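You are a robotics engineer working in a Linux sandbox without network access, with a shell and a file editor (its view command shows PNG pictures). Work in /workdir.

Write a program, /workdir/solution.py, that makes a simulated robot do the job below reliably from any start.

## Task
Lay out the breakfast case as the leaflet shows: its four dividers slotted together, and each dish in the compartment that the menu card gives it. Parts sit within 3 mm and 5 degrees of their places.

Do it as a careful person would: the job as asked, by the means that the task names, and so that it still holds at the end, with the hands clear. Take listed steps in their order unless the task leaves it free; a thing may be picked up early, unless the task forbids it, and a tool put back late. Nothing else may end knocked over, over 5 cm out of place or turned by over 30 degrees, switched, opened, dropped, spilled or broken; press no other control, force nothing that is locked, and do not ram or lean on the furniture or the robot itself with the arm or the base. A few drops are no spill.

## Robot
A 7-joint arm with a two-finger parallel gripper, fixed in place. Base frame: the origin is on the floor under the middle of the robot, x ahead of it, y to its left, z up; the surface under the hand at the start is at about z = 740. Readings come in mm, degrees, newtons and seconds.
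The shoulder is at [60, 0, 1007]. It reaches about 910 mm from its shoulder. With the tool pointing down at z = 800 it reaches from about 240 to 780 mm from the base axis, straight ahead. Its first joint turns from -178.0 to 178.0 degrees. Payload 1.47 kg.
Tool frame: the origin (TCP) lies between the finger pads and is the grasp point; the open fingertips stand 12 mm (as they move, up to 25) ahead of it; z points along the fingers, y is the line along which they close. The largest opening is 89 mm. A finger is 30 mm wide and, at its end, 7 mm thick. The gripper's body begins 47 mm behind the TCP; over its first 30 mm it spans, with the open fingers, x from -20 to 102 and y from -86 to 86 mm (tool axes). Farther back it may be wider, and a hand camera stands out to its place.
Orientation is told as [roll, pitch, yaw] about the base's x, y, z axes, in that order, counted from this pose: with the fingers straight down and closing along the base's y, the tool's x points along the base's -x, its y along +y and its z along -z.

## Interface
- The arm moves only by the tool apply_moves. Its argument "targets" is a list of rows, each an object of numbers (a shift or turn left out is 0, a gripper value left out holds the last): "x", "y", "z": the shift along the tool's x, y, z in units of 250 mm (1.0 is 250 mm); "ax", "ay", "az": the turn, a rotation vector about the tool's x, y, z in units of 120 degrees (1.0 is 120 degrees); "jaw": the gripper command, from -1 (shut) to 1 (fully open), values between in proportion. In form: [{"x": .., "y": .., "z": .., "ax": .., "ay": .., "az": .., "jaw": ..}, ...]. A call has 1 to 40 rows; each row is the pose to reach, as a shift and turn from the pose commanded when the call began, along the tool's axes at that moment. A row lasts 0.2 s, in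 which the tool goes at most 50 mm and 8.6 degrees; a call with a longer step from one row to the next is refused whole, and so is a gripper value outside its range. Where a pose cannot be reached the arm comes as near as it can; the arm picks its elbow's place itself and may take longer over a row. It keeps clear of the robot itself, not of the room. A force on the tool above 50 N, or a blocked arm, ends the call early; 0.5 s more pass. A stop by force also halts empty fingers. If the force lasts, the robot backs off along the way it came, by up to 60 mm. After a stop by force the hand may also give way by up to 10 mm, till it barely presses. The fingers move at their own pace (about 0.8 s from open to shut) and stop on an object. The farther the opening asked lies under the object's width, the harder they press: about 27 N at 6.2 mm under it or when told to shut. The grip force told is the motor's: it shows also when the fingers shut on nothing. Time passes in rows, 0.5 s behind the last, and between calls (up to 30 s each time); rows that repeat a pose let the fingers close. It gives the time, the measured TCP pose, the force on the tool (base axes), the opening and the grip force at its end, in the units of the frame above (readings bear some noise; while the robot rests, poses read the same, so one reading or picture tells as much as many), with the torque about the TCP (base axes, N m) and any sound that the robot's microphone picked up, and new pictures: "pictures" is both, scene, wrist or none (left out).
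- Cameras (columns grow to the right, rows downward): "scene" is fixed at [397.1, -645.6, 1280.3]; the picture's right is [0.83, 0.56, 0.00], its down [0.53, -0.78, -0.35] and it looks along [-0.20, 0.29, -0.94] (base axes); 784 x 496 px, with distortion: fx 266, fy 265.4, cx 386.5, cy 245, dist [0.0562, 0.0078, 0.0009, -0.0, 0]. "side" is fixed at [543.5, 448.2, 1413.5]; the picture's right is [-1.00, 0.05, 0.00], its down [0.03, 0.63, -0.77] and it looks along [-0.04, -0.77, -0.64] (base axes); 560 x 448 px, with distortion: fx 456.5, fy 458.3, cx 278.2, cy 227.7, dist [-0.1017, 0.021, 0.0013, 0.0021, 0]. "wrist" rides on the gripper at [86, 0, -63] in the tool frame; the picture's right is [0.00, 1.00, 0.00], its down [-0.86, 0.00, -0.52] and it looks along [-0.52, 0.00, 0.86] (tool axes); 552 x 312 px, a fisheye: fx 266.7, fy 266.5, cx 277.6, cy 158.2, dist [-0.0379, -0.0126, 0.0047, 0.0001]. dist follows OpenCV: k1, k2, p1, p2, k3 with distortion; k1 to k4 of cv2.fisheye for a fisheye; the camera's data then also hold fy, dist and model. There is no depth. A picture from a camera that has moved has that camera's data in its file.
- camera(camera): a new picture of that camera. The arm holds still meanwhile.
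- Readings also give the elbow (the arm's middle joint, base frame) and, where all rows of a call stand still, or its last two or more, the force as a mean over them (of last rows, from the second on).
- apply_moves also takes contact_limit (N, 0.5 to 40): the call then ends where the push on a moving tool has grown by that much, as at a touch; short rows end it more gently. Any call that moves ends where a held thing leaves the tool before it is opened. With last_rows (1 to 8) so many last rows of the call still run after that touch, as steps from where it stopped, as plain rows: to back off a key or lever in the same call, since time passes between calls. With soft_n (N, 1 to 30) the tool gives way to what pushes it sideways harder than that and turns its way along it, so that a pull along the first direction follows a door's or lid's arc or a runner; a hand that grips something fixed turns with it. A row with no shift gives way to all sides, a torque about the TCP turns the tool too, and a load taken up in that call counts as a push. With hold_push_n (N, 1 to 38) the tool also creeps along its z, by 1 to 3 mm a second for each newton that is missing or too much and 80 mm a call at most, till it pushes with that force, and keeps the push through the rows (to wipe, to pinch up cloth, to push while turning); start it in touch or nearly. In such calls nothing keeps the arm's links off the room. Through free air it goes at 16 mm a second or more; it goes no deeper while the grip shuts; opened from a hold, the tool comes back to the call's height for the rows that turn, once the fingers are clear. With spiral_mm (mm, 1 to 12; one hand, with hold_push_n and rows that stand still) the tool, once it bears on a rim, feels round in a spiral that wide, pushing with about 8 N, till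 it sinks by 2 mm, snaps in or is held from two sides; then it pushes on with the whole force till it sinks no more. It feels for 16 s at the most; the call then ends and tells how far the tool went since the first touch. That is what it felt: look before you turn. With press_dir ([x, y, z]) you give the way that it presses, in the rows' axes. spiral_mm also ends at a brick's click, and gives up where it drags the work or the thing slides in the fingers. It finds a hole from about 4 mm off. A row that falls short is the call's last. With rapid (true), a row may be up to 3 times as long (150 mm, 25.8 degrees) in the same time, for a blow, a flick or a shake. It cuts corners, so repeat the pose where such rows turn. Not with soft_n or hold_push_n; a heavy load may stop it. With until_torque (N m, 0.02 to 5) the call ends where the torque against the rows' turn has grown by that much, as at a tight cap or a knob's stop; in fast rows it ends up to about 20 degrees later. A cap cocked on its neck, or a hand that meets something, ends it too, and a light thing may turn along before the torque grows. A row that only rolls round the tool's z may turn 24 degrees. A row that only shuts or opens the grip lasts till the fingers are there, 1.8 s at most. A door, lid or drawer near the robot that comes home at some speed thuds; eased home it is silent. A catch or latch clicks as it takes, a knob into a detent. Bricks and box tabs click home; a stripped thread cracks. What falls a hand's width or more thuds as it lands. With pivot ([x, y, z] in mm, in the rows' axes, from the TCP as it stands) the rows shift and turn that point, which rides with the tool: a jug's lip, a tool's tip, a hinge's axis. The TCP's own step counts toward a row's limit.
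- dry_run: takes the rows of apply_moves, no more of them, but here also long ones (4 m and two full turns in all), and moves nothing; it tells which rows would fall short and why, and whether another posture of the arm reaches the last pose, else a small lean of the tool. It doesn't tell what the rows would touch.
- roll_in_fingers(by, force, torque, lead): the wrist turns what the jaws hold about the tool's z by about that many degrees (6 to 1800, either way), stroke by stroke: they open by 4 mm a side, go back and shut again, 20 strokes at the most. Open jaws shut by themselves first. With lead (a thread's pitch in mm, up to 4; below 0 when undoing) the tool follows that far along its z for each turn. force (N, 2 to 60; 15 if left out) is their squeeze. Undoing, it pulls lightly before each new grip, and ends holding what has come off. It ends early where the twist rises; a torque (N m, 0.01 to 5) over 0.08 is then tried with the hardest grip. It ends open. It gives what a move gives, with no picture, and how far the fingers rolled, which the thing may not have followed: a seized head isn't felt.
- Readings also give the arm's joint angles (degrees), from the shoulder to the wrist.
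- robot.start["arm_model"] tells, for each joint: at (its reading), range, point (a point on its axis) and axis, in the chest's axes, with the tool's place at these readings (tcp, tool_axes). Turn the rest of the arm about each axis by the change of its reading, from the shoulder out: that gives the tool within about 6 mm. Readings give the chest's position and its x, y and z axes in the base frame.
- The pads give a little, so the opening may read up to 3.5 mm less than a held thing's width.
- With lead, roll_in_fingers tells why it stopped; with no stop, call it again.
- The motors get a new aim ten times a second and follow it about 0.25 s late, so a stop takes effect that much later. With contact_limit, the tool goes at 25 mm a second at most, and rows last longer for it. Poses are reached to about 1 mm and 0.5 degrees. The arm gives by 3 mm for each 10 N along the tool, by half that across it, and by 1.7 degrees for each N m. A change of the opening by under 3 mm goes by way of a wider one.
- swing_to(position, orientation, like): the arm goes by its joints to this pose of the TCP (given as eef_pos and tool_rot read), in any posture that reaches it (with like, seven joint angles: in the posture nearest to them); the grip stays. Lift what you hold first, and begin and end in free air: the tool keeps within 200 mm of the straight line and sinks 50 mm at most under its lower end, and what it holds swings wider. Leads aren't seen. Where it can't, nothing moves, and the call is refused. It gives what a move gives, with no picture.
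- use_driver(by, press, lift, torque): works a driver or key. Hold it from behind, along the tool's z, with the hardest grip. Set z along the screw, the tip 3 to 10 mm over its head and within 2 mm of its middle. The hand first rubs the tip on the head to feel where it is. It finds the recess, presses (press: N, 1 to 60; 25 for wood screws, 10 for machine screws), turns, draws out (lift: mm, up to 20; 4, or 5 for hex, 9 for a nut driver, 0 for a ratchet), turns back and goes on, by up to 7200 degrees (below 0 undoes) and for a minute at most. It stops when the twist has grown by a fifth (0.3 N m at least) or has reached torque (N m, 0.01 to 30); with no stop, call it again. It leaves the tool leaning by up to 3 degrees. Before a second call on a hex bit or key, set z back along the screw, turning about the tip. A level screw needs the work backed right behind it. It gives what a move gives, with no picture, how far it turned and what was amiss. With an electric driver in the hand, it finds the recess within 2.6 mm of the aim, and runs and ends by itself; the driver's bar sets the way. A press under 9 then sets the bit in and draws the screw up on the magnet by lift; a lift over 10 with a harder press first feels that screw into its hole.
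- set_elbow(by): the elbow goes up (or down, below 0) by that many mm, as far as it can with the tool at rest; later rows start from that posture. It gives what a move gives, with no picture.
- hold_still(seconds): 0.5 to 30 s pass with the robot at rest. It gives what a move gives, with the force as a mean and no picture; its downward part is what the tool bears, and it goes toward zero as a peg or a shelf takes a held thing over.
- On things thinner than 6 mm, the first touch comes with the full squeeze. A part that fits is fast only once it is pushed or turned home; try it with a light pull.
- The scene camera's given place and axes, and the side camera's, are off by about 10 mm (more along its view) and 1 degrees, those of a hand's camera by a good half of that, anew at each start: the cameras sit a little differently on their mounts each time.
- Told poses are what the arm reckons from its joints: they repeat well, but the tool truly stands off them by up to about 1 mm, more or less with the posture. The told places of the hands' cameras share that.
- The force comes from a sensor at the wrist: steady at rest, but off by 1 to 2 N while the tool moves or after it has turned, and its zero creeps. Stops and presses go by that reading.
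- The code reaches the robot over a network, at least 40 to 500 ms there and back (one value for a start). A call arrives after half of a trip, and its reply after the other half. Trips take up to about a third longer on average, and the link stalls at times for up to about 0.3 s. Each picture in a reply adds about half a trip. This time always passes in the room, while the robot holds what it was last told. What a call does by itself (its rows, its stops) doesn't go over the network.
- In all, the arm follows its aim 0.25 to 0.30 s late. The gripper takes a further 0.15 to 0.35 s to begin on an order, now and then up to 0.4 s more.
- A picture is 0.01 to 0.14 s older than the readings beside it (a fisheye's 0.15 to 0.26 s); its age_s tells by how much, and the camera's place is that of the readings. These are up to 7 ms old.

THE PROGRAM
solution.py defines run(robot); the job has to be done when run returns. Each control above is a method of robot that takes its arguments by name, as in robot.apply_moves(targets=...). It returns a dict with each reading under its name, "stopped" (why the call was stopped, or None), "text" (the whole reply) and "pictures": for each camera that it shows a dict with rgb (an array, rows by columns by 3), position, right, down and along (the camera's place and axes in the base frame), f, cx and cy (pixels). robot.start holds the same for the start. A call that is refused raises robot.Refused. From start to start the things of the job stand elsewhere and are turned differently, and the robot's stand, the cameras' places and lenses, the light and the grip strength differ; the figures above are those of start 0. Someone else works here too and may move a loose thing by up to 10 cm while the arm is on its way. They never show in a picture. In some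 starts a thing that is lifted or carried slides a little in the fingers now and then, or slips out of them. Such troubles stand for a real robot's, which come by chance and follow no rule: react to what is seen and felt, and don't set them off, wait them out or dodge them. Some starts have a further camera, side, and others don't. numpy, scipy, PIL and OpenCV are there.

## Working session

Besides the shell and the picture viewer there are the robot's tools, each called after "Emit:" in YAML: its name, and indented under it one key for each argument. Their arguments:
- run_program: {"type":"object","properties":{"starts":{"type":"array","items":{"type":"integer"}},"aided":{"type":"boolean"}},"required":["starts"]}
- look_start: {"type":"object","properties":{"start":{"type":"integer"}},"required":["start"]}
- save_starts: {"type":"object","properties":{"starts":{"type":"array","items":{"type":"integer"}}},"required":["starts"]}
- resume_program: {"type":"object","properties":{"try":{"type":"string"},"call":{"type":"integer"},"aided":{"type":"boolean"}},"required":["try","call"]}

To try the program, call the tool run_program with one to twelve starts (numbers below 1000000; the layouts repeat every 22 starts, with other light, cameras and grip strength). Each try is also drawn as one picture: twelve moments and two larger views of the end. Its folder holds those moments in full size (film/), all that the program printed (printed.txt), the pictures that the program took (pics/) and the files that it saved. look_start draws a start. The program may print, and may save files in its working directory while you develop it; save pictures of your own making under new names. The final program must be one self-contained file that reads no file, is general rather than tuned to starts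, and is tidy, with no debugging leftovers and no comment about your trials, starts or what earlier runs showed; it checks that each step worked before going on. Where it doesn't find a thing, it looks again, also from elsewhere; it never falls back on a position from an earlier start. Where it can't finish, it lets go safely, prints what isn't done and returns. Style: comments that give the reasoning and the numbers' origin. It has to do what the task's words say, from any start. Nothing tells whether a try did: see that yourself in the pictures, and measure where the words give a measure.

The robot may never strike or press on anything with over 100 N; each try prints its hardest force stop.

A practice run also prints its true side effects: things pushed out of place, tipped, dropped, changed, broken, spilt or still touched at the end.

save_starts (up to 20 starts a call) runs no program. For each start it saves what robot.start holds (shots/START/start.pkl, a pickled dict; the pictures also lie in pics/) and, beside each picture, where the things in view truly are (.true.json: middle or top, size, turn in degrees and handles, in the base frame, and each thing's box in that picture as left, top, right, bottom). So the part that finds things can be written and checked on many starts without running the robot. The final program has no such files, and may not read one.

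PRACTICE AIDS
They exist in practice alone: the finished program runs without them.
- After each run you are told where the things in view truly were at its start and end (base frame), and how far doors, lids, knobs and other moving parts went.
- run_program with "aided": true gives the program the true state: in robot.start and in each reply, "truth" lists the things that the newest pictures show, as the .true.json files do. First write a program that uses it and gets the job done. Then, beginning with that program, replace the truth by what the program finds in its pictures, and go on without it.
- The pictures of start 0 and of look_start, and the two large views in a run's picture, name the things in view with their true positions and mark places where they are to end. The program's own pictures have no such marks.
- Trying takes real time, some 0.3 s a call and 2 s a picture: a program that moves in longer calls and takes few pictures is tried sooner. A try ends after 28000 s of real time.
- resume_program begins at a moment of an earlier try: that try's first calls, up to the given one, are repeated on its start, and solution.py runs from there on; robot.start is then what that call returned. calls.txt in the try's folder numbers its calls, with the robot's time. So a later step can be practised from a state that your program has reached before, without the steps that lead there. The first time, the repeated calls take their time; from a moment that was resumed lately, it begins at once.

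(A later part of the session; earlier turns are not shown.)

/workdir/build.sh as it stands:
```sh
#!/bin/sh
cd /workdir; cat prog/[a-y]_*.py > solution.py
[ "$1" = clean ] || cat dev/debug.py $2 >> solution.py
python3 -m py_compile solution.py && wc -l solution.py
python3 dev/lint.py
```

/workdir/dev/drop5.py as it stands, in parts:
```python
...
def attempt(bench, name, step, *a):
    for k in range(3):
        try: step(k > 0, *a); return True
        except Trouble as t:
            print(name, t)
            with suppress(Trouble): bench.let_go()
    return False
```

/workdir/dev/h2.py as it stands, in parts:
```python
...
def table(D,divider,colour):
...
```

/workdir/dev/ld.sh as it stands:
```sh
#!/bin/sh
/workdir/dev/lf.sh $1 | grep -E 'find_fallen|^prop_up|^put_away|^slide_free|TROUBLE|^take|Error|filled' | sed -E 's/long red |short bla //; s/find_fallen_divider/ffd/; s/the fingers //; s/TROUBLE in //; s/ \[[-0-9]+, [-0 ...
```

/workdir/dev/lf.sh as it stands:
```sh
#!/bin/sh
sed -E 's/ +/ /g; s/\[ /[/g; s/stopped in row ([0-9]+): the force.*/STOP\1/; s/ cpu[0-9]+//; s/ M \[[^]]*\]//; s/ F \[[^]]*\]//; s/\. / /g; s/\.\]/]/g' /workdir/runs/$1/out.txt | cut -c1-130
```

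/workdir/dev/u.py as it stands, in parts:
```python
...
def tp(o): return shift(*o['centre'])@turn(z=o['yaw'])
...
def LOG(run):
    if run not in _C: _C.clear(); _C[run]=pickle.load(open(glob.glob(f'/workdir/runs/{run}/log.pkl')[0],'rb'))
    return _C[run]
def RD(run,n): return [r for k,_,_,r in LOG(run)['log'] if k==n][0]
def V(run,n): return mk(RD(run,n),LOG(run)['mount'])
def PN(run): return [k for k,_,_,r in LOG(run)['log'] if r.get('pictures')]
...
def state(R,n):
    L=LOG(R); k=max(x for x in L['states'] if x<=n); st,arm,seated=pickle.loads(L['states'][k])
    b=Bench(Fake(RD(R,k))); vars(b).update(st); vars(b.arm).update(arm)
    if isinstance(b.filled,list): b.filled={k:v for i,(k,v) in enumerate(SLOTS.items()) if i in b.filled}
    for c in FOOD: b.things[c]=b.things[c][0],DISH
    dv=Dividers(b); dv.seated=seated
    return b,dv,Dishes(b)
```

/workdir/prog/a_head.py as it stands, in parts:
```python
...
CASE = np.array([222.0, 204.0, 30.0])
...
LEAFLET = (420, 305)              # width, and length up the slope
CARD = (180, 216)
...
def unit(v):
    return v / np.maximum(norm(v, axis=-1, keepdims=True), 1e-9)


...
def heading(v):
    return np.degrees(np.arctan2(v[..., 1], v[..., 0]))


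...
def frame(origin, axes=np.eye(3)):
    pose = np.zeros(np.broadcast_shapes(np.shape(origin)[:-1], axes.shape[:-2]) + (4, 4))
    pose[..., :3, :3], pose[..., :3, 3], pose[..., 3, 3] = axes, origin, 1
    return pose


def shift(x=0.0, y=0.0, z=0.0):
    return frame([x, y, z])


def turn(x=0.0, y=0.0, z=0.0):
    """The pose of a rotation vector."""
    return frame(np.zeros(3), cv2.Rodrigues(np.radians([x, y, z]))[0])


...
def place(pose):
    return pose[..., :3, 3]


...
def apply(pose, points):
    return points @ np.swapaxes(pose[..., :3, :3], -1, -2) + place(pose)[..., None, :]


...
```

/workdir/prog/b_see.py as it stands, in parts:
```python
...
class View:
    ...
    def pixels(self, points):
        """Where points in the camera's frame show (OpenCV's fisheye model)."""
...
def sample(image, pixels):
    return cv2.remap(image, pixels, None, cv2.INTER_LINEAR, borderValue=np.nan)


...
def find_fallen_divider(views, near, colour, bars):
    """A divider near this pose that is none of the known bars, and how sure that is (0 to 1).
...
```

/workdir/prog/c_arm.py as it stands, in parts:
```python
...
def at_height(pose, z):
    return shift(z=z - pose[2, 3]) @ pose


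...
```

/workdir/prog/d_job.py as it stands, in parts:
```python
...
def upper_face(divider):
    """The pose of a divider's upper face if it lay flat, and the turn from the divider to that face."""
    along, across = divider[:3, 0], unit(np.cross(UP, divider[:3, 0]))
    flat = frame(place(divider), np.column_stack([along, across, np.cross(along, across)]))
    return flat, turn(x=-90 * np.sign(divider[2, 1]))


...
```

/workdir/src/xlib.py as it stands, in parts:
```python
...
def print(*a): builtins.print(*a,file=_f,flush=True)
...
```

```bash
cd /workdir/dev; cat > h8.py <<'E'
from u import *
import re
for d in sorted(glob.glob('/workdir/runs/0*')):
    R=d.split('/')[-1]
    if R<sys.argv[1] or not os.path.exists(d+'/log.pkl'): continue
    t=open(d+'/out.txt').read()
    ms=list(re.finditer(r'^prop_up (\w+) #(\d+)',t,re.M))
    if not ms: continue
    L={n:(name,kw,r) for n,name,kw,r in LOG(R)['log']}
    for m in ms:
        a=int(m[2]); ks=[n for n in range(a+1,a+7) if n in L and 'contact_limit' in L[n][1]]
        if not ks or ks[0]+2 not in L: continue
        k=ks[0]; r=L[k][2]
        if r['eef_pos'][2]>775: continue
        os_=[o for n in range(a-8,a+1) if L[n][2].get('pictures') for o in L[n][2].get('truth',[]) if m[1]+' div' in o['name'] and o['centre'][2]<750]
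        rel=place(inv(tp(os_[-1]))@frame(r['eef_pos']))[:2].round(1) if os_ else ''
        g=L[k+1][2]
        print(R[:3],R[9:],a,m[1],rel,'z',r['eef_pos'][2],g['eef_pos'][2],'Fz',g['wrist_force'][2],'w',g['gripper_width'],g['finger_force'],'then',L[k+2][2]['gripper_width'],(r['stopped'] or '')[15:130] if r['eef_pos'][2]>767 else '')
E
python3 h8.py 012
```

```text
015 87 153 black [55.4  1.4] z 763.8 765.7 Fz 3.6 w 25.9 17.4 then 25.9 
017 114 226 black  z 773.0 774.0 Fz 2.5 w 19.1 1.6 then 40.0 11: the force on the tool changed by as much as was asked; the commanded pose now lies on the row's line, as far al
018 117 133 black  z 772.3 773.2 Fz 2.5 w 19.5 2.3 then 40.3 
031 136 61 red [54.6 -0.3] z 765.4 766.1 Fz 3.0 w 26.1 15.4 then 26.1 
036 143 332 black [1.  1.3] z 764.2 765.3 Fz 5.2 w 26.0 20.0 then 26.0 
036 144 248 black [79.9 -1.2] z 763.0 764.4 Fz 2.7 w 26.1 17.0 then 26.1 
036 146 107 red  z 766.4 767.6 Fz 2.8 w 26.0 16.6 then 26.0 
036 147 364 black [ 0.3 -0.3] z 764.4 765.2 Fz 2.6 w 26.1 22.0 then 26.1 
037 150 331 black [14.5  1. ] z 764.1 765.1 Fz 4.0 w 26.0 18.9 then 26.0 
039 166 63 red [-14.1   0.1] z 764.1 765.0 Fz 3.0 w 26.0 16.7 then 26.0 
039 166 245 black [-55.4   0.1] z 768.9 768.9 Fz 0.2 w 19.2 0.0 then 40.4 11: the force on the tool changed by as much as was asked; the commanded pose now lies on the row's line, as far al
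039 166 275 black [-0.1  0.6] z 764.2 764.9 Fz 3.5 w 26.0 17.0 then 18.9 
039 169 239 black [14.7 -0.6] z 763.8 764.6 Fz 2.7 w 26.1 24.8 then 26.1 
039 172 63 red [54.7 -0.2] z 764.2 765.3 Fz 3.3 w 25.9 19.7 then 25.9 
039 172 235 black [ 0.6 -0.9] z 764.2 765.3 Fz 2.7 w 25.9 19.7 then 25.9 
039 172 334 black [54.5  0.3] z 764.5 765.2 Fz 3.2 w 25.9 18.9 then 25.9 
039 179 62 red [ 0.2 -1. ] z 764.1 765.3 Fz 1.0 w 25.9 27.3 then 25.9 
039 179 231 black [-0.4 -0.4] z 764.2 765.2 Fz 2.7 w 25.9 27.2 then 25.9 
039 179 371 black [0.  0.1] z 764.1 765.3 Fz 3.0 w 18.9 0.4 then 39.7 
039 179 399 black [1.7 0.5] z 764.0 765.0 Fz 2.0 w 25.9 27.1 then 25.9 
```

```bash
cd /workdir; sed -i 's/for k in range(3):/for k in range(7):/' dev/drop5.py; ./build.sh dbg dev/drop5.py; ls runs/025_start*/ | head -20; ls runs | grep -E '^02[45]'|tr '\n' ' '; cat dev/m024.py | head -50
```

```text
1819 solution.py
runs/025_start236/:
calls.txt
film
film.png
pics
printed.txt
solution.py

runs/025_start237/:
calls.txt
film
film.png
pics
printed.txt
solution.py

runs/025_start238/:
calls.txt
film
film.png
024_start224 024_start225 024_start226 024_start227 024_start228 024_start229 024_start230 024_start231 024_start232 024_start233 024_start234 024_start235 025_start236 025_start237 025_start238 025_start239 025_start240 025_start241 025_start242 025_start243 025_start244 025_start245 import numpy as np
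# case(x,y,yaw); 4 dividers (x,y,z,yaw) red,black,red,black; dishes brown white teal yellow blue pink purple orange green
D={
224:((634,109,-88),[(667,109,-88),(635,73,-178),(601,107,-88),(634,144,-178)],[(567,178),(569,108),(571,35),(632,180),(635,109),(637,37),(698,182),(701,111),(702,39)]),
225:((620,235,178),[(622,268,178),(657,234,-93),(620,202,178),(585,236,-92)],[(547,172),(619,170),(690,167),(549,238),(621,235),(693,232),(551,304),(623,301),(696,298)]),
226:((441,127,-82),[(474,132,-82),(447,91,-171),(409,122,-82),(436,162,-172)],[(367,188),(377,118),(387,47),(431,199),(442,128),(453,56),(496,208),(507,137),(517,66)]),
227:((612,241,-86),[(645,243,-86),(615,205,-176),(579,239,-86),(610,276,-176)],[(542,309),(547,236),(552,166),(608,312),(612,240),(618,169),(674,317),(679,245),(684,173)]),
228:((505,65,93),[(538,67,-87),(507,29,-177),(472,63,-87),(503,101,-176)],[(435,133),(440,61),(444,-11),(501,138),(505,66),(509,-6),(567,141),(571,70),(575,-3)]),
229:((572,-394,-137),[(594,-418,-137),(546,-419,133),(550,-370,-137),(598,-369,133)],[(581,-297),(529,-346),(474,-395),(625,-345),(572,-394),(520,-443),(669,-394),(617,-443),(564,-491)]),
230:((626,84,-82),[(659,88,-82),(631,49,-173),(594,80,-82),(622,120,-172)],[(551,147),(561,75),(570,4),(617,155),(626,83),(635,12),(682,164),(691,92),(700,21)]),
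231:((570,56,179),[(571,89,179),(606,55,-92),(570,23,179),(534,56,-91)],[(496,-8),(568,-9),(641,-11),(499,57),(570,56),(642,55),(500,123),(572,122),(643,121)]),
232:((617,139,11),[(612,171,-169),(653,146,-79),(624,107,-169),(582,132,-79)],[(559,62),(629,75),(701,88),(548,126),(617,140),(689,152),(535,190),(605,204),(676,217)]),
233:((622,131,95),[(655,134,-85),(625,96,-175),(589,129,-85),(619,167,-175)],[(551,198),(557,126),(562,55),(617,203),(621,131),(628,60),(682,209),(688,137),(694,65)]),
234:((628,119,-1),[(629,152,179),(664,118,-92),(627,86,178),(592,119,-92)],[(554,56),(625,54),(698,53),(556,122),(628,119),(699,118),(558,187),(629,184),(702,183)]),
235:((597,116,-84),[(630,119,-84),(601,79,-174),(565,112,-84),(594,151,-174)],[(525,181),(532,108),(541,38),(591,187),(598,115),(605,44),(656,194),(664,122),(671,51)]),
}
for s,(c,dv,ds) in D.items():
    a=np.radians(c[2]); R=np.array([[np.cos(a),-np.sin(a)],[np.sin(a),np.cos(a)]]); o=np.array(c[:2])
    flip = R[:,1]@(o-[60,0])<0
    if flip: R=-R
    loc=lambda p:(np.array(p[:2])-o)@R
    seats=[(0,33),(36,0),(0,-33),(-36,0)]
    e1=[np.linalg.norm(loc(p)-q) for p,q in zip(dv,seats)]
    an=[abs((p[2]-c[2]-(90 if k%2 else 0)+90)%180-90) for k,p in enumerate(dv)]
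    cells=[(72*(k%3-1),66*(k//3-1)) for k in range(9)]
    e2=[np.linalg.norm(loc(p)-q) for p,q in zip(ds,cells)]
    print(s,'layout',s%22,'case yaw',c[2],'flipped' if flip else 'as given','| dividers max %.1f mm %d deg | dishes max %.1f mm'%(max(e1),max(an),max(e2)))
```

View /workdir/runs/024_start232/film.png

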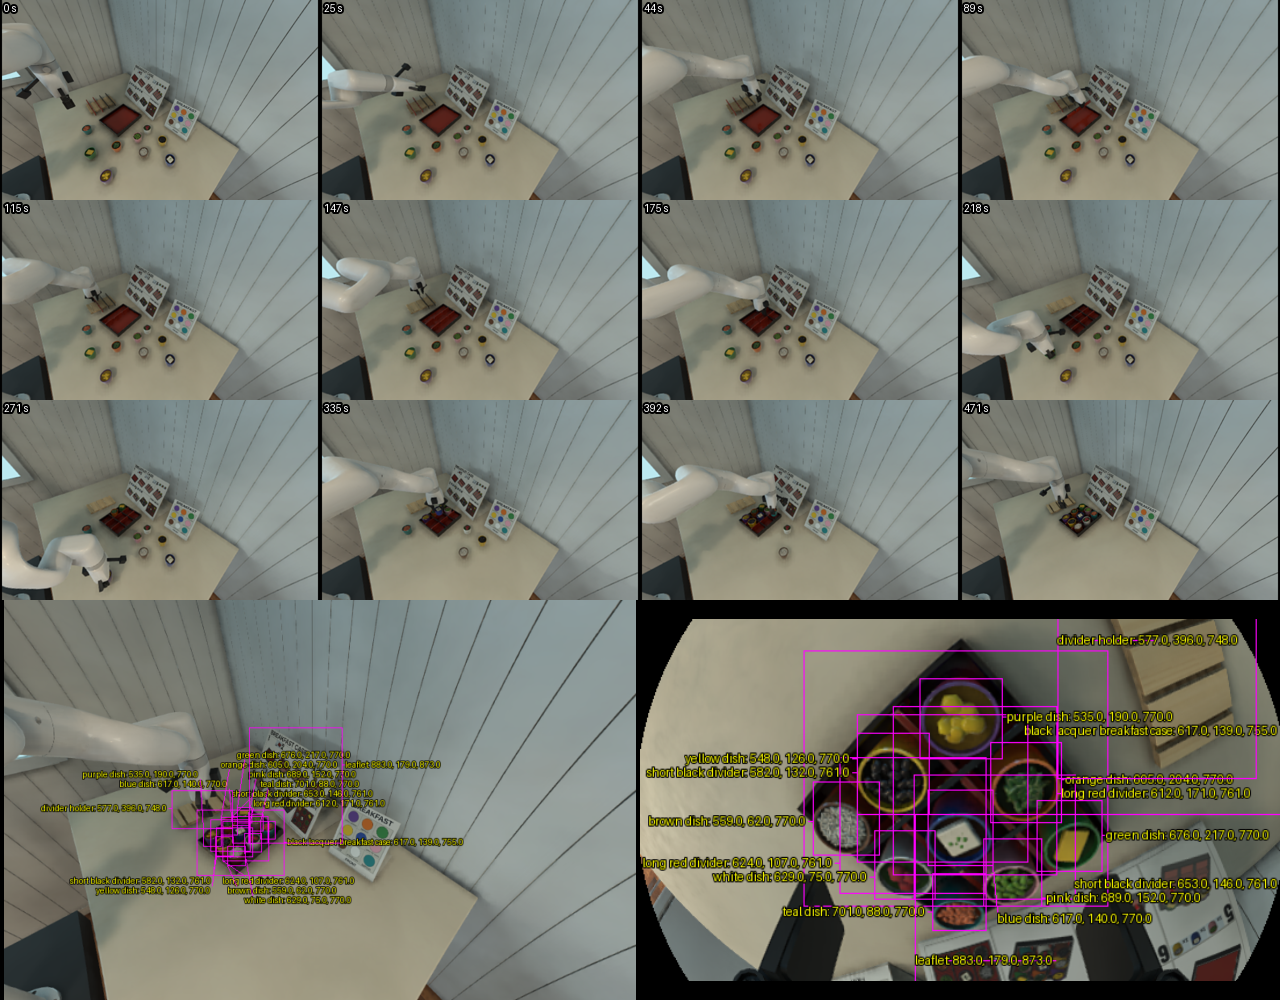

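```bash
cd /workdir/dev; ls ../v | head -80 | tr '\n' ' '; cat > h9.py <<'E'
from u import *
R='039_start166'; L=LOG(R); th=L['things']
def rect(name,size,scale):
    pose,sz=th[name]; sheet=pose@shift(z=sz[2]/2)
    w,h=int(size[0]*scale),int(size[1]*scale)
    X,Y=np.meshgrid(np.linspace(-size[0]/2,size[0]/2,w),np.linspace(size[1]/2,-size[1]/2,h))
    P=np.column_stack([X.ravel(),Y.ravel(),0*X.ravel()])
    best=[]
    for n in PN(R):
        v=V(R,n); c=apply(inv(v.camera)@sheet,P[::997])
        if (c[:,2]<10).any(): continue
        px=v.pixels(c[None])[0]
        if not np.isfinite(px).all() or px.min()<0 or px[:,0].max()>550 or px[:,1].max()>310: continue
        best.append((cv2.contourArea(cv2.convexHull(px.astype(np.float32))),n))
    n=max(best)[1]; v=V(R,n); px=v.pixels(apply(inv(v.camera)@sheet,P)[None])[0].astype(np.float32).reshape(h,w,2)
    return cv2.remap(np.asarray(RD(R,n)['pictures']['wrist']['rgb']),px,None,cv2.INTER_CUBIC)
a=rect('leaflet',LEAFLET,1.8); b=rect('menu card',CARD,1.8*305/216)
h=min(len(a),len(b)); cv2.imwrite('/workdir/v/boards_again.png',np.hstack([a[:h],b[:h]])[...,::-1])
E
python3 h9.py
```

```text
a.png b.png c.png sc0.png sc1.png sc2.png si0.png si1.png Traceback (most recent call last):
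  File "/workdir/dev/h9.py", line 17, in <module>
    a=rect('leaflet',LEAFLET,1.8); b=rect('menu card',CARD,1.8*305/216)
  File "/workdir/dev/h9.py", line 15, in rect
    n=max(best)[1]; v=V(R,n); px=v.pixels(apply(inv(v.camera)@sheet,P)[None])[0].astype(np.float32).reshape(h,w,2)
      ~~~^^^^^^
ValueError: max() iterable argument is empty
```

View /workdir/v/boards_again.png

```text
The path /workdir/v/boards_again.png does not exist. Please provide a valid path.
```

```bash
cd /workdir/dev; sed -n 20,60p ../prog/b_see.py; python3 - <<'E'
s=open('h9.py').read()
a=s.index("    best=[]"); b=s.index("a=rect(")
s=s[:a]+'''    def proj(v,n,Q):
        pc=RD(R,n)['pictures']['wrist']; c=apply(inv(v.camera)@sheet,Q)
        K=np.array([[pc['f'],0,pc['cx']],[0,pc['fy'],pc['cy']],[0,0,1.]])
        px=cv2.fisheye.projectPoints(c[None],np.zeros(3),np.zeros(3),K,np.array(pc['dist'],float))[0][0]
        return np.where(c[:,2:]>5,px,-9)
    best=[]
    for n in PN(R):
        px=proj(V(R,n),n,P[::997]); ins=(px.min(1)>0)&(px[:,0]<550)&(px[:,1]<235)
        if ins.sum()>5: best.append((ins.mean()**4*cv2.contourArea(cv2.convexHull(px[ins].astype(np.float32))),n))
    n=max(best)[1]; px=proj(V(R,n),n,P).astype(np.float32).reshape(h,w,2)
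    return cv2.remap(np.asarray(RD(R,n)['pictures']['wrist']['rgb']),px,None,cv2.INTER_CUBIC)
'''+s[b:]
open('h9.py','w').write(s)
E
python3 h9.py
```

```text
class View:
    """One wrist picture. Its maps hold NaN at the lens's rim, the fingers and any ignored boxes."""

    def __init__(self, picture, tool, opening, mount, ignored=()):
        self.picture, self.tool, self.opening = picture, tool, opening
        self.camera = tool @ mount
        rgb = picture["rgb"].astype(np.float32)
        clear = np.zeros(rgb.shape[:2], np.uint8)
        cv2.circle(clear, (round(picture["cx"]), round(picture["cy"])), rgb.shape[1] // 2 - 4, 1, -1)
        clear &= self.beside([apply(tool, block) for block in finger_blocks(opening)] + pieces(ignored))
        clear = cv2.erode(clear, np.ones((5, 5), np.uint8)) > 0
        self.veil = np.where(clear, 0, np.nan).astype(np.float32)
        # The table fills most of the pale pixels: it gives the exposure and the colour cast.
        shown = rgb[clear][::7]
        rgb /= np.median(shown[shown.min(1) >= .7 * np.percentile(shown.min(1), 92)], 0) + 1e-3
        rgb = cv2.GaussianBlur(rgb, (0, 0), .7)
        self.tones = np.sqrt(rgb) + self.veil[..., None]          # the root brings out dark edges
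        self.hsv = cv2.cvtColor(rgb, cv2.COLOR_RGB2HSV)
        self.grey = rgb.mean(2) + self.veil
        self.maps = {}

    def pixels(self, points):
        """Where points in the camera's frame show (OpenCV's fisheye model)."""
        lens = self.picture
        x, y, z = np.moveaxis(points, -1, 0).astype(np.float32, order="C")
        off_axis = np.sqrt(x * x + y * y) + 1e-6
        angle = np.minimum(np.arctan2(off_axis, z), 1.5)
        scale = angle * np.polyval(np.float32([*lens["dist"][::-1], 1]), angle * angle) / off_axis
        return np.stack([x * scale * float(lens["f"]) + float(lens["cx"]),
                         y * scale * float(lens["fy"]) + float(lens["cy"])], -1)

    def beside(self, blocks):
        """A map that is 0 where these blocks show, each given by its corners, and 1 elsewhere."""
        clear = np.ones(self.picture["rgb"].shape[:2], np.uint8)
        for block in blocks:
            corners = self.pixels(apply(inv(self.camera), block)).round().astype(np.int32)
            cv2.fillConvexPoly(clear, cv2.convexHull(corners), 0)
        return clear

    def shows(self, colour):
```

View /workdir/v/boards_again.png

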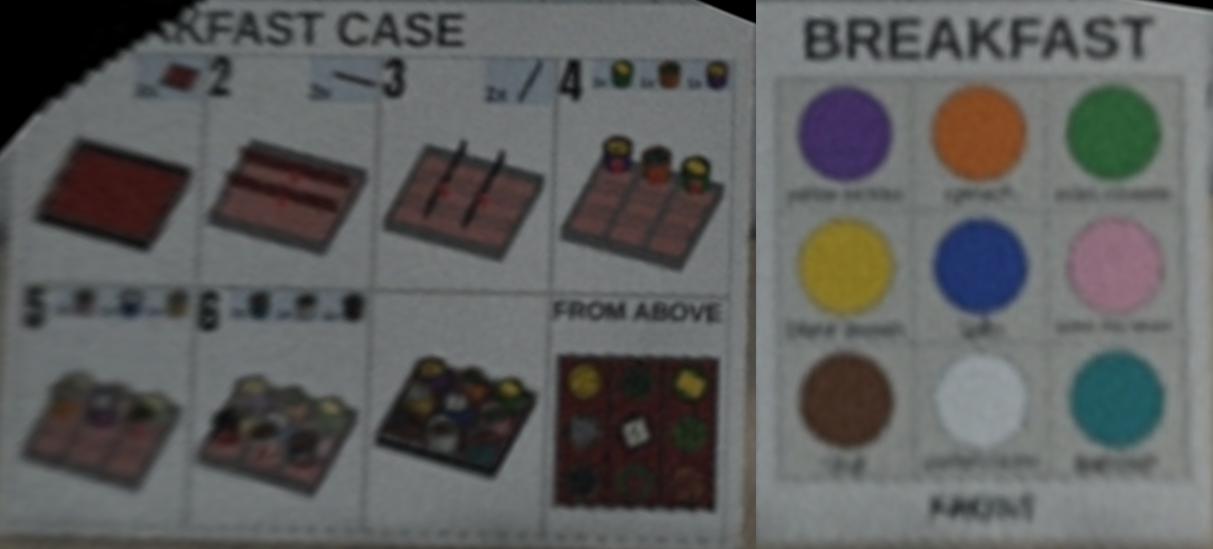

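```bash
cd /workdir/dev; cat > h10.py <<'E'
from u import *
cols=[]
for R in ('039_start166','039_start179'):
    L=LOG(R); case=L['case']; rows=[]
    vs={n:V(R,n) for n in PN(R)}
    for side in range(4):
        half,ln=CASE[1-side%2]/2,CASE[side%2]
        wall=case@turn(z=90*side)@shift(y=-half)
        X,Z=np.meshgrid(np.linspace(-120,120,480),np.linspace(25,-25,100))
        P=np.column_stack([X.ravel(),0*X.ravel(),Z.ravel()])
        best=[]
        for n,v in vs.items():
            if place(inv(wall)@v.camera)[1]>-10: continue
            px=v.pixels(apply(inv(v.camera)@wall,P[::97])[None]); ok=np.isfinite(sample(v.grey,px))[0]
            if ok.sum()>5: best.append((ok.mean()**4*cv2.contourArea(cv2.convexHull(px[0][ok].astype(np.float32)))*abs(unit(place(inv(wall)@v.camera))[1]),n))
        if not best: rows.append(np.zeros((104,480,3),np.uint8)); continue
        n=max(best)[1]; v=vs[n]
        px=v.pixels(apply(inv(v.camera)@wall,P)[None])[0].astype(np.float32).reshape(100,480,2)
        im=cv2.remap(np.asarray(v.picture['rgb']),px,None,cv2.INTER_CUBIC)
        rows.append(np.vstack([(255*(im/255.)**.6).astype(np.uint8),np.full((4,480,3),255,np.uint8)]))
    cols.append(np.vstack(rows))
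cv2.imwrite('/workdir/v/walls_again.png',np.hstack(cols)[...,::-1])
E
python3 h10.py
```

```text
(no output)
```

View /workdir/v/walls_again.png

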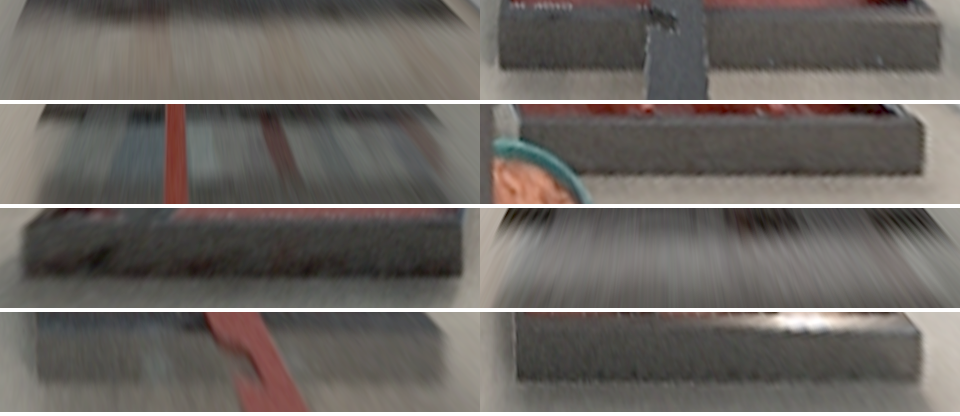

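Emit:
run_program:
  starts: [188,171,173,163]
  aided: true

```text
start 188: the program ran to its end; ended at 891 s after 389 calls; force stops 0; side effects: none; picture: runs/040_start188/film.png
truly, at the start (base frame, mm): black lacquer breakfast case middle [617.0, 139.0, 755.0], turned 11.0 degrees; long red divider middle [499.0, 399.0, 761.0], turned -92.0 degrees; short black divider middle [603.0, 396.0, 761.0], turned -92.0 degrees; long red divider middle [551.0, 397.0, 761.0], turned -92.0 degrees; short black divider middle [655.0, 394.0, 761.0], turned -92.0 degrees; brown dish middle [581.0, -186.0, 762.0], turned -34.0 degrees; white dish middle [696.0, -72.0, 762.0], turned 95.0 degrees; teal dish middle [406.0, 189.0, 762.0], turned 25.0 degrees; yellow dish middle [711.0, -201.0, 762.0], turned -98.0 degrees; blue dish middle [662.0, -311.0, 762.0], turned 69.0 degrees; pink dish middle [612.0, -81.0, 762.0], turned -132.0 degrees; purple dish middle [383.0, -156.0, 762.0], turned -63.0 degrees; orange dish middle [489.0, -48.0, 762.0], turned -176.0 degrees; green dish middle [368.0, 12.0, 762.0], turned 155.0 degrees
truly, at the end (base frame, mm): black lacquer breakfast case middle [617.0, 139.0, 755.0], turned 11.0 degrees; long red divider middle [611.0, 171.0, 761.0], turned 11.0 degrees; short black divider middle [653.0, 145.0, 761.0], turned 101.0 degrees; long red divider middle [624.0, 106.0, 761.0], turned 11.0 degrees; short black divider middle [582.0, 132.0, 761.0], turned -79.0 degrees; brown dish middle [581.0, -186.0, 762.0], turned -34.0 degrees; white dish middle [696.0, -72.0, 762.0], turned 95.0 degrees; teal dish middle [406.0, 189.0, 762.0], turned 25.0 degrees; yellow dish middle [711.0, -201.0, 762.0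], turned -98.0 degrees; blue dish middle [662.0, -311.0, 762.0], turned 69.0 degrees; pink dish middle [612.0, -81.0, 762.0], turned -132.0 degrees; purple dish middle [383.0, -156.0, 762.0], turned -63.0 degrees; orange dish middle [489.0, -48.0, 762.0], turned -176.0 degrees; green dish middle [368.0, 12.0, 762.0], turned 155.0 degrees; leaflet middle [883.0, 179.0, 873.0], turned -92.0 degrees; divider holder middle [577.0, 396.0, 748.0], turned -92.0 degrees
back  DROP
front DROP
right DROP
left  DROP
Not done: dishes skipped

start 171: the program ran to its end; ended at 3439 s after 1184 calls; force stops 0; side effects: none; picture: runs/040_start171/film.png
truly, at the start (base frame, mm): black lacquer breakfast case middle [590.0, 270.0, 755.0], turned -90.0 degrees; long red divider middle [472.0, 506.0, 761.0], turned -62.0 degrees; short black divider middle [564.0, 555.0, 761.0], turned -62.0 degrees; long red divider middle [518.0, 531.0, 761.0], turned -62.0 degrees; short black divider middle [610.0, 579.0, 761.0], turned -62.0 degrees; brown dish middle [398.0, -133.0, 762.0], turned -60.0 degrees; white dish middle [712.0, 5.0, 762.0], turned -72.0 degrees; teal dish middle [521.0, 27.0, 762.0], turned -137.0 degrees; yellow dish middle [672.0, -151.0, 762.0], turned 75.0 degrees; blue dish middle [636.0, 86.0, 762.0], turned -163.0 degrees; pink dish middle [496.0, -96.0, 762.0], turned -77.0 degrees; purple dish middle [368.0, 77.0, 762.0], turned -15.0 degrees; orange dish middle [430.0, 294.0, 762.0], turned -126.0 degrees; green dish middle [590.0, -71.0, 762.0], turned 92.0 degrees; menu card middle [856.0, -103.0, 834.0], turned -82.0 degrees
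truly, at the end (base frame, mm): black lacquer breakfast case middle [590.0, 270.0, 755.0], turned -90.0 degrees; long red divider middle [623.0, 270.0, 761.0], turned -90.0 degrees; short black divider middle [590.0, 234.0, 761.0], turned 0.0 degrees; long red divider middle [557.0, 271.0, 761.0], turned 90.0 degrees; short black divider middle [513.0, 186.0, 774.0], turned 0.0 degrees; brown dish middle [398.0, -133.0, 762.0], turned -60.0 degrees; white dish middle [712.0, 5.0, 762.0], turned -72.0 degrees; teal dish middle [521.0, 27.0, 762.0], turned -137.0 degrees; yellow dish middle [672.0, -151.0, 762.0], turned 75.0 degrees; blue dish middle [636.0, 86.0, 762.0], turned -163.0 degrees; pink dish middle [496.0, -96.0, 762.0], turned -77.0 degrees; purple dish middle [368.0, 77.0, 762.0], turned -15.0 degrees; orange dish middle [430.0, 294.0, 762.0], turned -126.0 degrees; green dish middle [590.0, -71.0, 762.0], turned 92.0 degrees; leaflet middle [839.0, 307.0, 873.0], turned -98.0 degrees; divider holder middle [541.0, 543.0, 748.0], turned -62.0 degrees
back  DROP
back  the fingers did not shut on it
front DROP
right DROP
left  DROP
left  it could not be brought back into the holder
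left  it could not be brought back into the holder
left  it could not be brought back into the holder
left  it could not be brought back into the holder
left  it could not be brought back into the holder
left  it could not be brought back into the holder
Not done: left short divider

start 173: the program ran to its end; ended at 1560 s after 617 calls; force stops 0; side effects: none; picture: runs/040_start173/film.png
truly, at the start (base frame, mm): black lacquer breakfast case middle [541.0, 115.0, 755.0], turned -96.0 degrees; long red divider middle [470.0, 367.0, 761.0], turned -92.0 degrees; short black divider middle [574.0, 364.0, 761.0], turned -92.0 degrees; long red divider middle [522.0, 366.0, 761.0], turned -92.0 degrees; short black divider middle [626.0, 363.0, 761.0], turned -92.0 degrees; brown dish middle [651.0, -196.0, 762.0], turned 27.0 degrees; white dish middle [657.0, -365.0, 762.0], turned -117.0 degrees; teal dish middle [550.0, -94.0, 762.0], turned -43.0 degrees; yellow dish middle [657.0, -73.0, 762.0], turned -19.0 degrees; blue dish middle [709.0, 56.0, 762.0], turned 166.0 degrees; pink dish middle [516.0, -212.0, 762.0], turned 111.0 degrees; purple dish middle [509.0, -345.0, 762.0], turned -101.0 degrees; orange dish middle [378.0, 31.0, 762.0], turned -112.0 degrees; green dish middle [403.0, -137.0, 762.0], turned -132.0 degrees; divider holder middle [548.0, 365.0, 748.0], turned -92.0 degrees
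truly, at the end (base frame, mm): black lacquer breakfast case middle [539.0, 116.0, 755.0], turned -96.0 degrees; long red divider middle [571.0, 112.0, 761.0], turned 84.0 degrees; short black divider middle [476.0, 124.0, 751.0], turned -95.0 degrees; long red divider middle [506.0, 119.0, 761.0], turned 84.0 degrees; short black divider middle [626.0, 363.0, 761.0], turned -92.0 degrees; brown dish middle [651.0, -196.0, 762.0], turned 27.0 degrees; white dish middle [657.0, -365.0, 762.0], turned -117.0 degrees; teal dish middle [550.0, -94.0, 762.0], turned -43.0 degrees; yellow dish middle [657.0, -73.0, 762.0], turned -19.0 degrees; blue dish middle [709.0, 56.0, 762.0], turned 166.0 degrees; pink dish middle [516.0, -212.0, 762.0], turned 111.0 degrees; purple dish middle [509.0, -345.0, 762.0], turned -101.0 degrees; orange dish middle [378.0, 31.0, 762.0], turned -112.0 degrees; green dish middle [403.0, -137.0, 762.0], turned -132.0 degrees; divider holder middle [548.0, 365.0, 748.0], turned -92.0 degrees
back  DROP
front DROP
right DROP
right the fingers did not shut on it
right the fingers did not shut on it
right it slipped out of the fingers
right it could not be brought back into the holder
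right the hand cannot get there
right the hand cannot get there
Not done: right short divider, left short divider

start 163: the program ran to its end; ended at 942 s after 385 calls; force stops 0; side effects: none; picture: runs/040_start163/film.png
truly, at the start (base frame, mm): black lacquer breakfast case middle [572.0, -394.0, 755.0], turned -137.0 degrees; long red divider middle [736.0, -133.0, 761.0], turned -167.0 degrees; short black divider middle [759.0, -234.0, 761.0], turned -167.0 degrees; long red divider middle [747.0, -184.0, 761.0], turned -167.0 degrees; short black divider middle [771.0, -285.0, 761.0], turned -167.0 degrees; brown dish middle [147.0, -457.0, 762.0], turned -177.0 degrees; white dish middle [229.0, -326.0, 762.0], turned 53.0 degrees; teal dish middle [444.0, -631.0, 762.0], turned 142.0 degrees; yellow dish middle [339.0, -679.0, 762.0], turned 53.0 degrees; blue dish middle [373.0, -462.0, 762.0], turned -70.0 degrees; pink dish middle [336.0, -536.0, 762.0], turned 136.0 degrees; purple dish middle [191.0, -549.0, 762.0], turned 110.0 degrees; orange dish middle [433.0, -301.0, 762.0], turned 127.0 degrees; green dish middle [231.0, -638.0, 762.0], turned -68.0 degrees
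truly, at the end (base frame, mm): black lacquer breakfast case middle [572.0, -394.0, 755.0], turned -137.0 degrees; long red divider middle [595.0, -418.0, 761.0], turned -137.0 degrees; short black divider middle [546.0, -418.0, 761.0], turned -47.0 degrees; long red divider middle [550.0, -369.0, 761.0], turned -137.0 degrees; short black divider middle [599.0, -369.0, 761.0], turned 133.0 degrees; brown dish middle [147.0, -457.0, 762.0], turned -177.0 degrees; white dish middle [229.0, -326.0, 762.0], turned 53.0 degrees; teal dish middle [444.0, -631.0, 762.0], turned 142.0 degrees; yellow dish middle [339.0, -679.0, 762.0], turned 53.0 degrees; blue dish middle [373.0, -462.0, 762.0], turned -70.0 degrees; pink dish middle [336.0, -536.0, 762.0], turned 136.0 degrees; purple dish middle [191.0, -549.0, 762.0], turned 110.0 degrees; orange dish middle [433.0, -301.0, 762.0], turned 127.0 degrees; green dish middle [231.0, -638.0, 762.0], turned -68.0 degrees; divider holder middle [753.0, -209.0, 748.0], turned -167.0 degrees; leaflet middle [774.0, -531.0, 873.0], turned -135.0 degrees
back  DROP
front DROP
right DROP
left  DROP
Not done: dishes skipped
```

```bash
cd /workdir; for r in 188 171 173 163; do echo == $r; dev/ld.sh 040_start$r | sed -E 's/ filled \{[^}]*\};//g' | cut -c1-2300; done
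```

```text
== 188
take_stock #0;take red #32; lay DROP; ffd #62 [387 78 744] t90 q0.69 err [0.1 -0.6 0.5] -0.0 tilt 90;prop_up red #62; ffd #82 [519 197 774] t88 q0.58 err [-1.1 -0.9 -0.1] -0.2 tilt 90;put_away red #82;take red #107;take red #127; lay DROP; ffd #161 [488 -268 753] t0 q0.68 err [-0.5 0.9 0.4] 0.5 tilt 0;put_away red #161;take red #186;take black #204; lay DROP; ffd #237 [456 -223 743] t98 q0.75 err [0.3 -0.1 0.3] -0.0 tilt 90;prop_up black #237; ffd #255 [547 48 771] t88 q0.69 err [-0.7 -1.5 -0.5] -0.3 tilt 90;put_away black #255;take black #280;take black #301; lay DROP; ffd #334 [482 -254 753] t1 q0.63 err [-0.5 -0.5 0.5] 0.6 tilt 0;put_away black #334;take black #359;
== 171
take_stock #0;take red #33; lay DROP; ffd #67 [487 -172 744] t90 q0.74 err [1.5 -0.8 -0.1] 0.4 tilt 90;prop_up red #67; prop_up did not shut on it; ffd #94 [521 -254 744] t85 q0.76 err [1 -1.2 -0.4] -0.0 tilt 90;prop_up red #94; ffd #114 [514 187 771] t93 q0.73 err [-0.4 -2 -0.8] -0.4 tilt 90;put_away red #114;take red #138;take red #157; lay DROP; ffd #190 [412 29 743] t89 q0.73 err [1.4 0.4 -0.5] 0.4 tilt 90;prop_up red #190; ffd #209 [513 187 771] t91 q0.73 err [-0.6 -2.1 -1.3] -0.1 tilt 90;put_away red #209;take red #234;take black #253; lay DROP; ffd #286 [432 54 744] t92 q0.74 err [1.3 -0.9 0.4] 0.1 tilt 90;prop_up black #286; ffd #306 [515 186 776] t87 q0.68 err [1.7 1.3 -0.1] -0.2 tilt 87;put_away black #306;take black #330;take black #350; lay DROP; ffd #384 [438 38 743] t96 q0.75 err [0.7 0.4 0 ] 0.3 tilt 90;prop_up black #384; ffd #402 [513 186 778] t89 q0.70 err [1 4.4 -0.6] -0.6 tilt 90;prop_up black #402; ffd #420 [513 186 778] t91 q0.70 err [0.5 4.2 -0.3] 0.0 tilt 90;prop_up black #420; ffd #438 [513 186 779] t89 q0.70 err [0.3 4.5 -0.9] -0.3 tilt 90;prop_up black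 #438; ffd #456 [514 186 778] t92 q0.69 err [1.1 3.7 -0.8] -0.4 tilt 90;prop_up black #456; ffd #474 [513 186 778] t92 q0.70 err [0.8 4 -1.1] 0.2 tilt 90;prop_up black #474; ffd #492 [513 186 778] t90 q0.69 err [1.1 4.1 -0.1] -0.2 tilt 90;prop_up black #492; recover it could not be brought back into the holder; ffd #520 [514 186 778] t91 q0.70 err [0.9 3.2 -0.4] -0.3 tilt 90;prop_up black #520; ffd #538 [514 186 778] t88 q0.70 err [0.2 3.4 -1 ] -0.0 tilt 90;prop_up black #538; ffd #556 [513 186 778] t91 q0.69 err [0.7 4.4 -0.9] -0.3 tilt 90;prop_up black #556; ffd #574 [513 186 778] t91 q0.70 err [0.5 4.1 -0.2] -0.1 tilt 90;prop_up black #574; ffd #593 [513 186 778] t90 q0.69 err [0.9 4.1 -0.8] -0.3 tilt 90;prop_up black #593; ffd #611 [512 186 777] t93 q0.69 err [0.6 3 -1.1] -0.4 tilt 90;prop_up black #611; ffd #629 [512 186 778] t90 q0.69 err [0.9 4.3 -0.1] 0.0 tilt 90;prop_up black #629; recover it could not be brought back into the holder; ffd #657 [513 186 778] t89 q0.70 err [0.2 4.5 -1 ] -0.4 tilt 90;prop_up black #657; ffd #675 [514 186 778] t89 q0.69 err [0.9 4.2 -0.4] 0.1 tilt 90;prop_up black #675; ffd #693 [513 186 778] t90 q0.70 err [0.6 4.2 -1 ] -0.3 tilt 90;prop_up black #
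== 173
take_stock #0;take red #31; lay DROP; ffd #63 [372 -168 744] t95 q0.67 err [0.6 0.8 0.9] -0.0 tilt 90;prop_up red #63; ffd #81 [473 209 771] t91 q0.67 err [-0 2 0.6] 0.5 tilt 90;put_away red #81;take red #104;take red #125; lay DROP; ffd #160 [386 -213 744] t95 q0.71 err [0 0.9 -0.3] -0.4 tilt 90;prop_up red #160; ffd #180 [474 208 774] t89 q0.65 err [0.1 -1.4 -0.3] 0.0 tilt 90;put_away red #180;take red #204;take black #225; lay DROP; ffd #259 [376 -175 744] t93 q0.71 err [-0.2 0.7 0.4] -0.3 tilt 90;prop_up black #259; ffd #277 [452 40 777] t85 q0.50 err [1 8.9 -4.1] 4.0 tilt 90; ffd #285 [448 43 786] t24 q0.52 err [2.6 15.7 12.6] 2.9 tilt 90; ffd #293 [448 42 786] t25 q0.52 err [1.4 15.6 11.9] 2.8 tilt 90;put_away black #293; put_away did not shut on it; ffd #323 [451 40 781] t35 q0.52 err [2.1 11.7 6.5] 5.6 tilt 90; ffd #334 [448 41 784] t33 q0.50 err [2.4 15.6 8.3] 5.1 tilt 90;put_away black #334; put_away did not shut on it; ffd #365 [455 42 777] t88 q0.50 err [1.7 8.2 -1.7] 1.7 tilt 90; ffd #377 [457 40 771] t83 q0.63 err [0.4 2.1 0.6] -0.2 tilt 90;put_away black #377; put_away it slipped out of the fingers; ffd #404 [480 121 755] t101 q0.57 err [0.1 4.1 -0.1] -0.2 tilt 90;slide_free black #404; ffd #423 [461 123 753] t104 q0.53 err [-0.3 2.2 -1 ] 0.5 tilt 90; ffd #434 [461 123 753] t103 q0.55 err [-0.2 2.4 -0.6] 0.4 tilt 90;slide_free black #434; ffd #451 [480 120 755] t95 q0.62 err [0 3.8 0.2] 0.0 tilt 90;slide_free black #451; ffd #466 [460 123 752] t98 q0.50 err [0.7 1.3 -1.3] 0.5 tilt 90; ffd #475 [460 122 752] t97 q0.51 err [0.4 1 -1.2] 0.4 tilt 90;slide_free black #475; ffd #493 [478 121 755] t96 q0.61 err [-0.3 3.7 0 ] -0.7 tilt 90;slide_free black #493; ffd #507 [462 123 754] t96 q0.57 err [-0.1 3 -0.3] 0.4 tilt 90;slide_free black #507; ffd #524 [481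 122 754] t99 q0.60 err [-0.4 2.7 0.3] 0.4 tilt 90;slide_free black #524; recover it could not be brought back into the holder; ffd #551 [462 124 753] t110 q0.56 err [-0 2.5 -0.3] 0.3 tilt 90;slide_free black #551; ffd #568 [479 124 754] t69 q0.59 err [0.7 3.1 0.7] -0.3 tilt 90;slide_free black #568; ffd #582 [462 125 754] t96 q0.57 err [0.3 3.3 -0.3] 0.5 tilt 90;slide_free black #582; ffd #596 [477 124 754] t95 q0.59 err [-0.3 3.4 0.2] -0.7 tilt 90;slide_free black #596; slide_free the hand cannot 
== 163
take_stock #0;take red #30; lay DROP; ffd #62 [191 -374 753] t0 q0.62 err [-0.2 -0.6 0.2] 0.1 tilt 0;put_away red #62;take red #86;take red #105; lay DROP; ffd #136 [274 -292 743] t87 q0.70 err [0.1 0 0.4] 0.1 tilt 90;prop_up red #136; ffd #155 [582 -280 771] t87 q0.67 err [-0.4 2.2 -0.1] 0.1 tilt 90;put_away red #155;take red #180;take black #199; lay DROP; ffd #230 [275 -285 744] t86 q0.72 err [-0.1 0.5 -0 ] -0.1 tilt 90;prop_up black #230; ffd #251 [582 -281 776] t97 q0.60 err [0 1.4 -0.5] -0.7 tilt 92;put_away black #251;take black #276;take black #296; lay DROP; ffd #329 [293 -378 754] t0 q0.68 err [0.3 0.1 1 ] 0.3 tilt 0;put_away black #329;take black #355;
```

```bash
cd /workdir; grep -n "distrust" prog/*.py; cd dev; cat > h11.py <<'E'
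from u import *
exec(open('h2.py').read().split('for run,')[0].split("'rb'))")[1])
run='040_start171'; call=520
b,D,_=state(run,call); b.arm.tried=[]
c=[c for c in LOG(run)['calls'] if c[1]==call][0]
vs=[V(run,n) for n in [k for k in PN(run) if k<=c[1]][-c[2]:]]
p,q=find_fallen_divider(vs,c[3].astype(float),c[4],c[5])
names=['table','floor','holder']+['wall%d'%i for i in range(4)]+['seat%d'%i for i in range(len(D.seated))]+[n for n in b.things if n not in('case','holder')]
print(list(enumerate(names))); print(place(p),p[:3,0])
flat,face=upper_face(p); table(D,flat@inv(face),'black')
print('level'); table(D,at_height(frame(place(p))@turn(z=heading(p[:3,0])),773)@inv(face),'black')
E
python3 h11.py
```

```text
prog/c_arm.py:155:    def distrust(self, grips):
prog/d_job.py:430:        return np.max(costs, 0) + self.arm.distrust(grips)
prog/d_job.py:527:        touch, = cheapest(zip(costs + tilt(touches @ DOWN) + self.arm.distrust(touches), touches))
prog/d_job.py:767:            for cost, grip in zip(awkwardness(grips, opening, obstacles) + self.arm.distrust(grips), grips):
[(0, 'table'), (1, 'floor'), (2, 'holder'), (3, 'wall0'), (4, 'wall1'), (5, 'wall2'), (6, 'wall3'), (7, 'seat0'), (8, 'seat1'), (9, 'seat2'), (10, 'leaflet'), (11, 'menu card'), (12, 'purple'), (13, 'orange'), (14, 'green'), (15, 'yellow'), (16, 'blue'), (17, 'pink'), (18, 'brown'), (19, 'white'), (20, 'teal')]
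[513.58609786 186.33238819 778.29848349] [ 0.99544123 -0.00607043  0.09518353]
   -35 [-72. -11.] 0 tilt 55 ['inf', 'inf', 'inf', 0] [0, 0, 12] True 2.0
   -35 [-72. -11.] 1 tilt 55 [142, 16, 12, 12] [6, 6, 8] True 2.0
   -35 [ 72. -11.] 0 tilt 55 [130, 4, 1, 0] [6, 6, 8] True 1.0
   -35 [ 72. -11.] 1 tilt 55 ['inf', 'inf', 'inf', 12] [0, 0, 12] True 1.0
level
   -35 [-72. -11.] 0 tilt 55 [14, 0, 0, 0] [0, 0, 0] True 2.0
   -35 [-72. -11.] 1 tilt 55 [148, 77, 69, 25] [6, 6, 6] True 2.0
   -35 [ 72. -11.] 0 tilt 55 [138, 107, 107, 14] [6, 16, 16] True 1.0
   -35 [ 72. -11.] 1 tilt 55 [23, 10, 10, 10] [0, 0, 12] True 1.0
```

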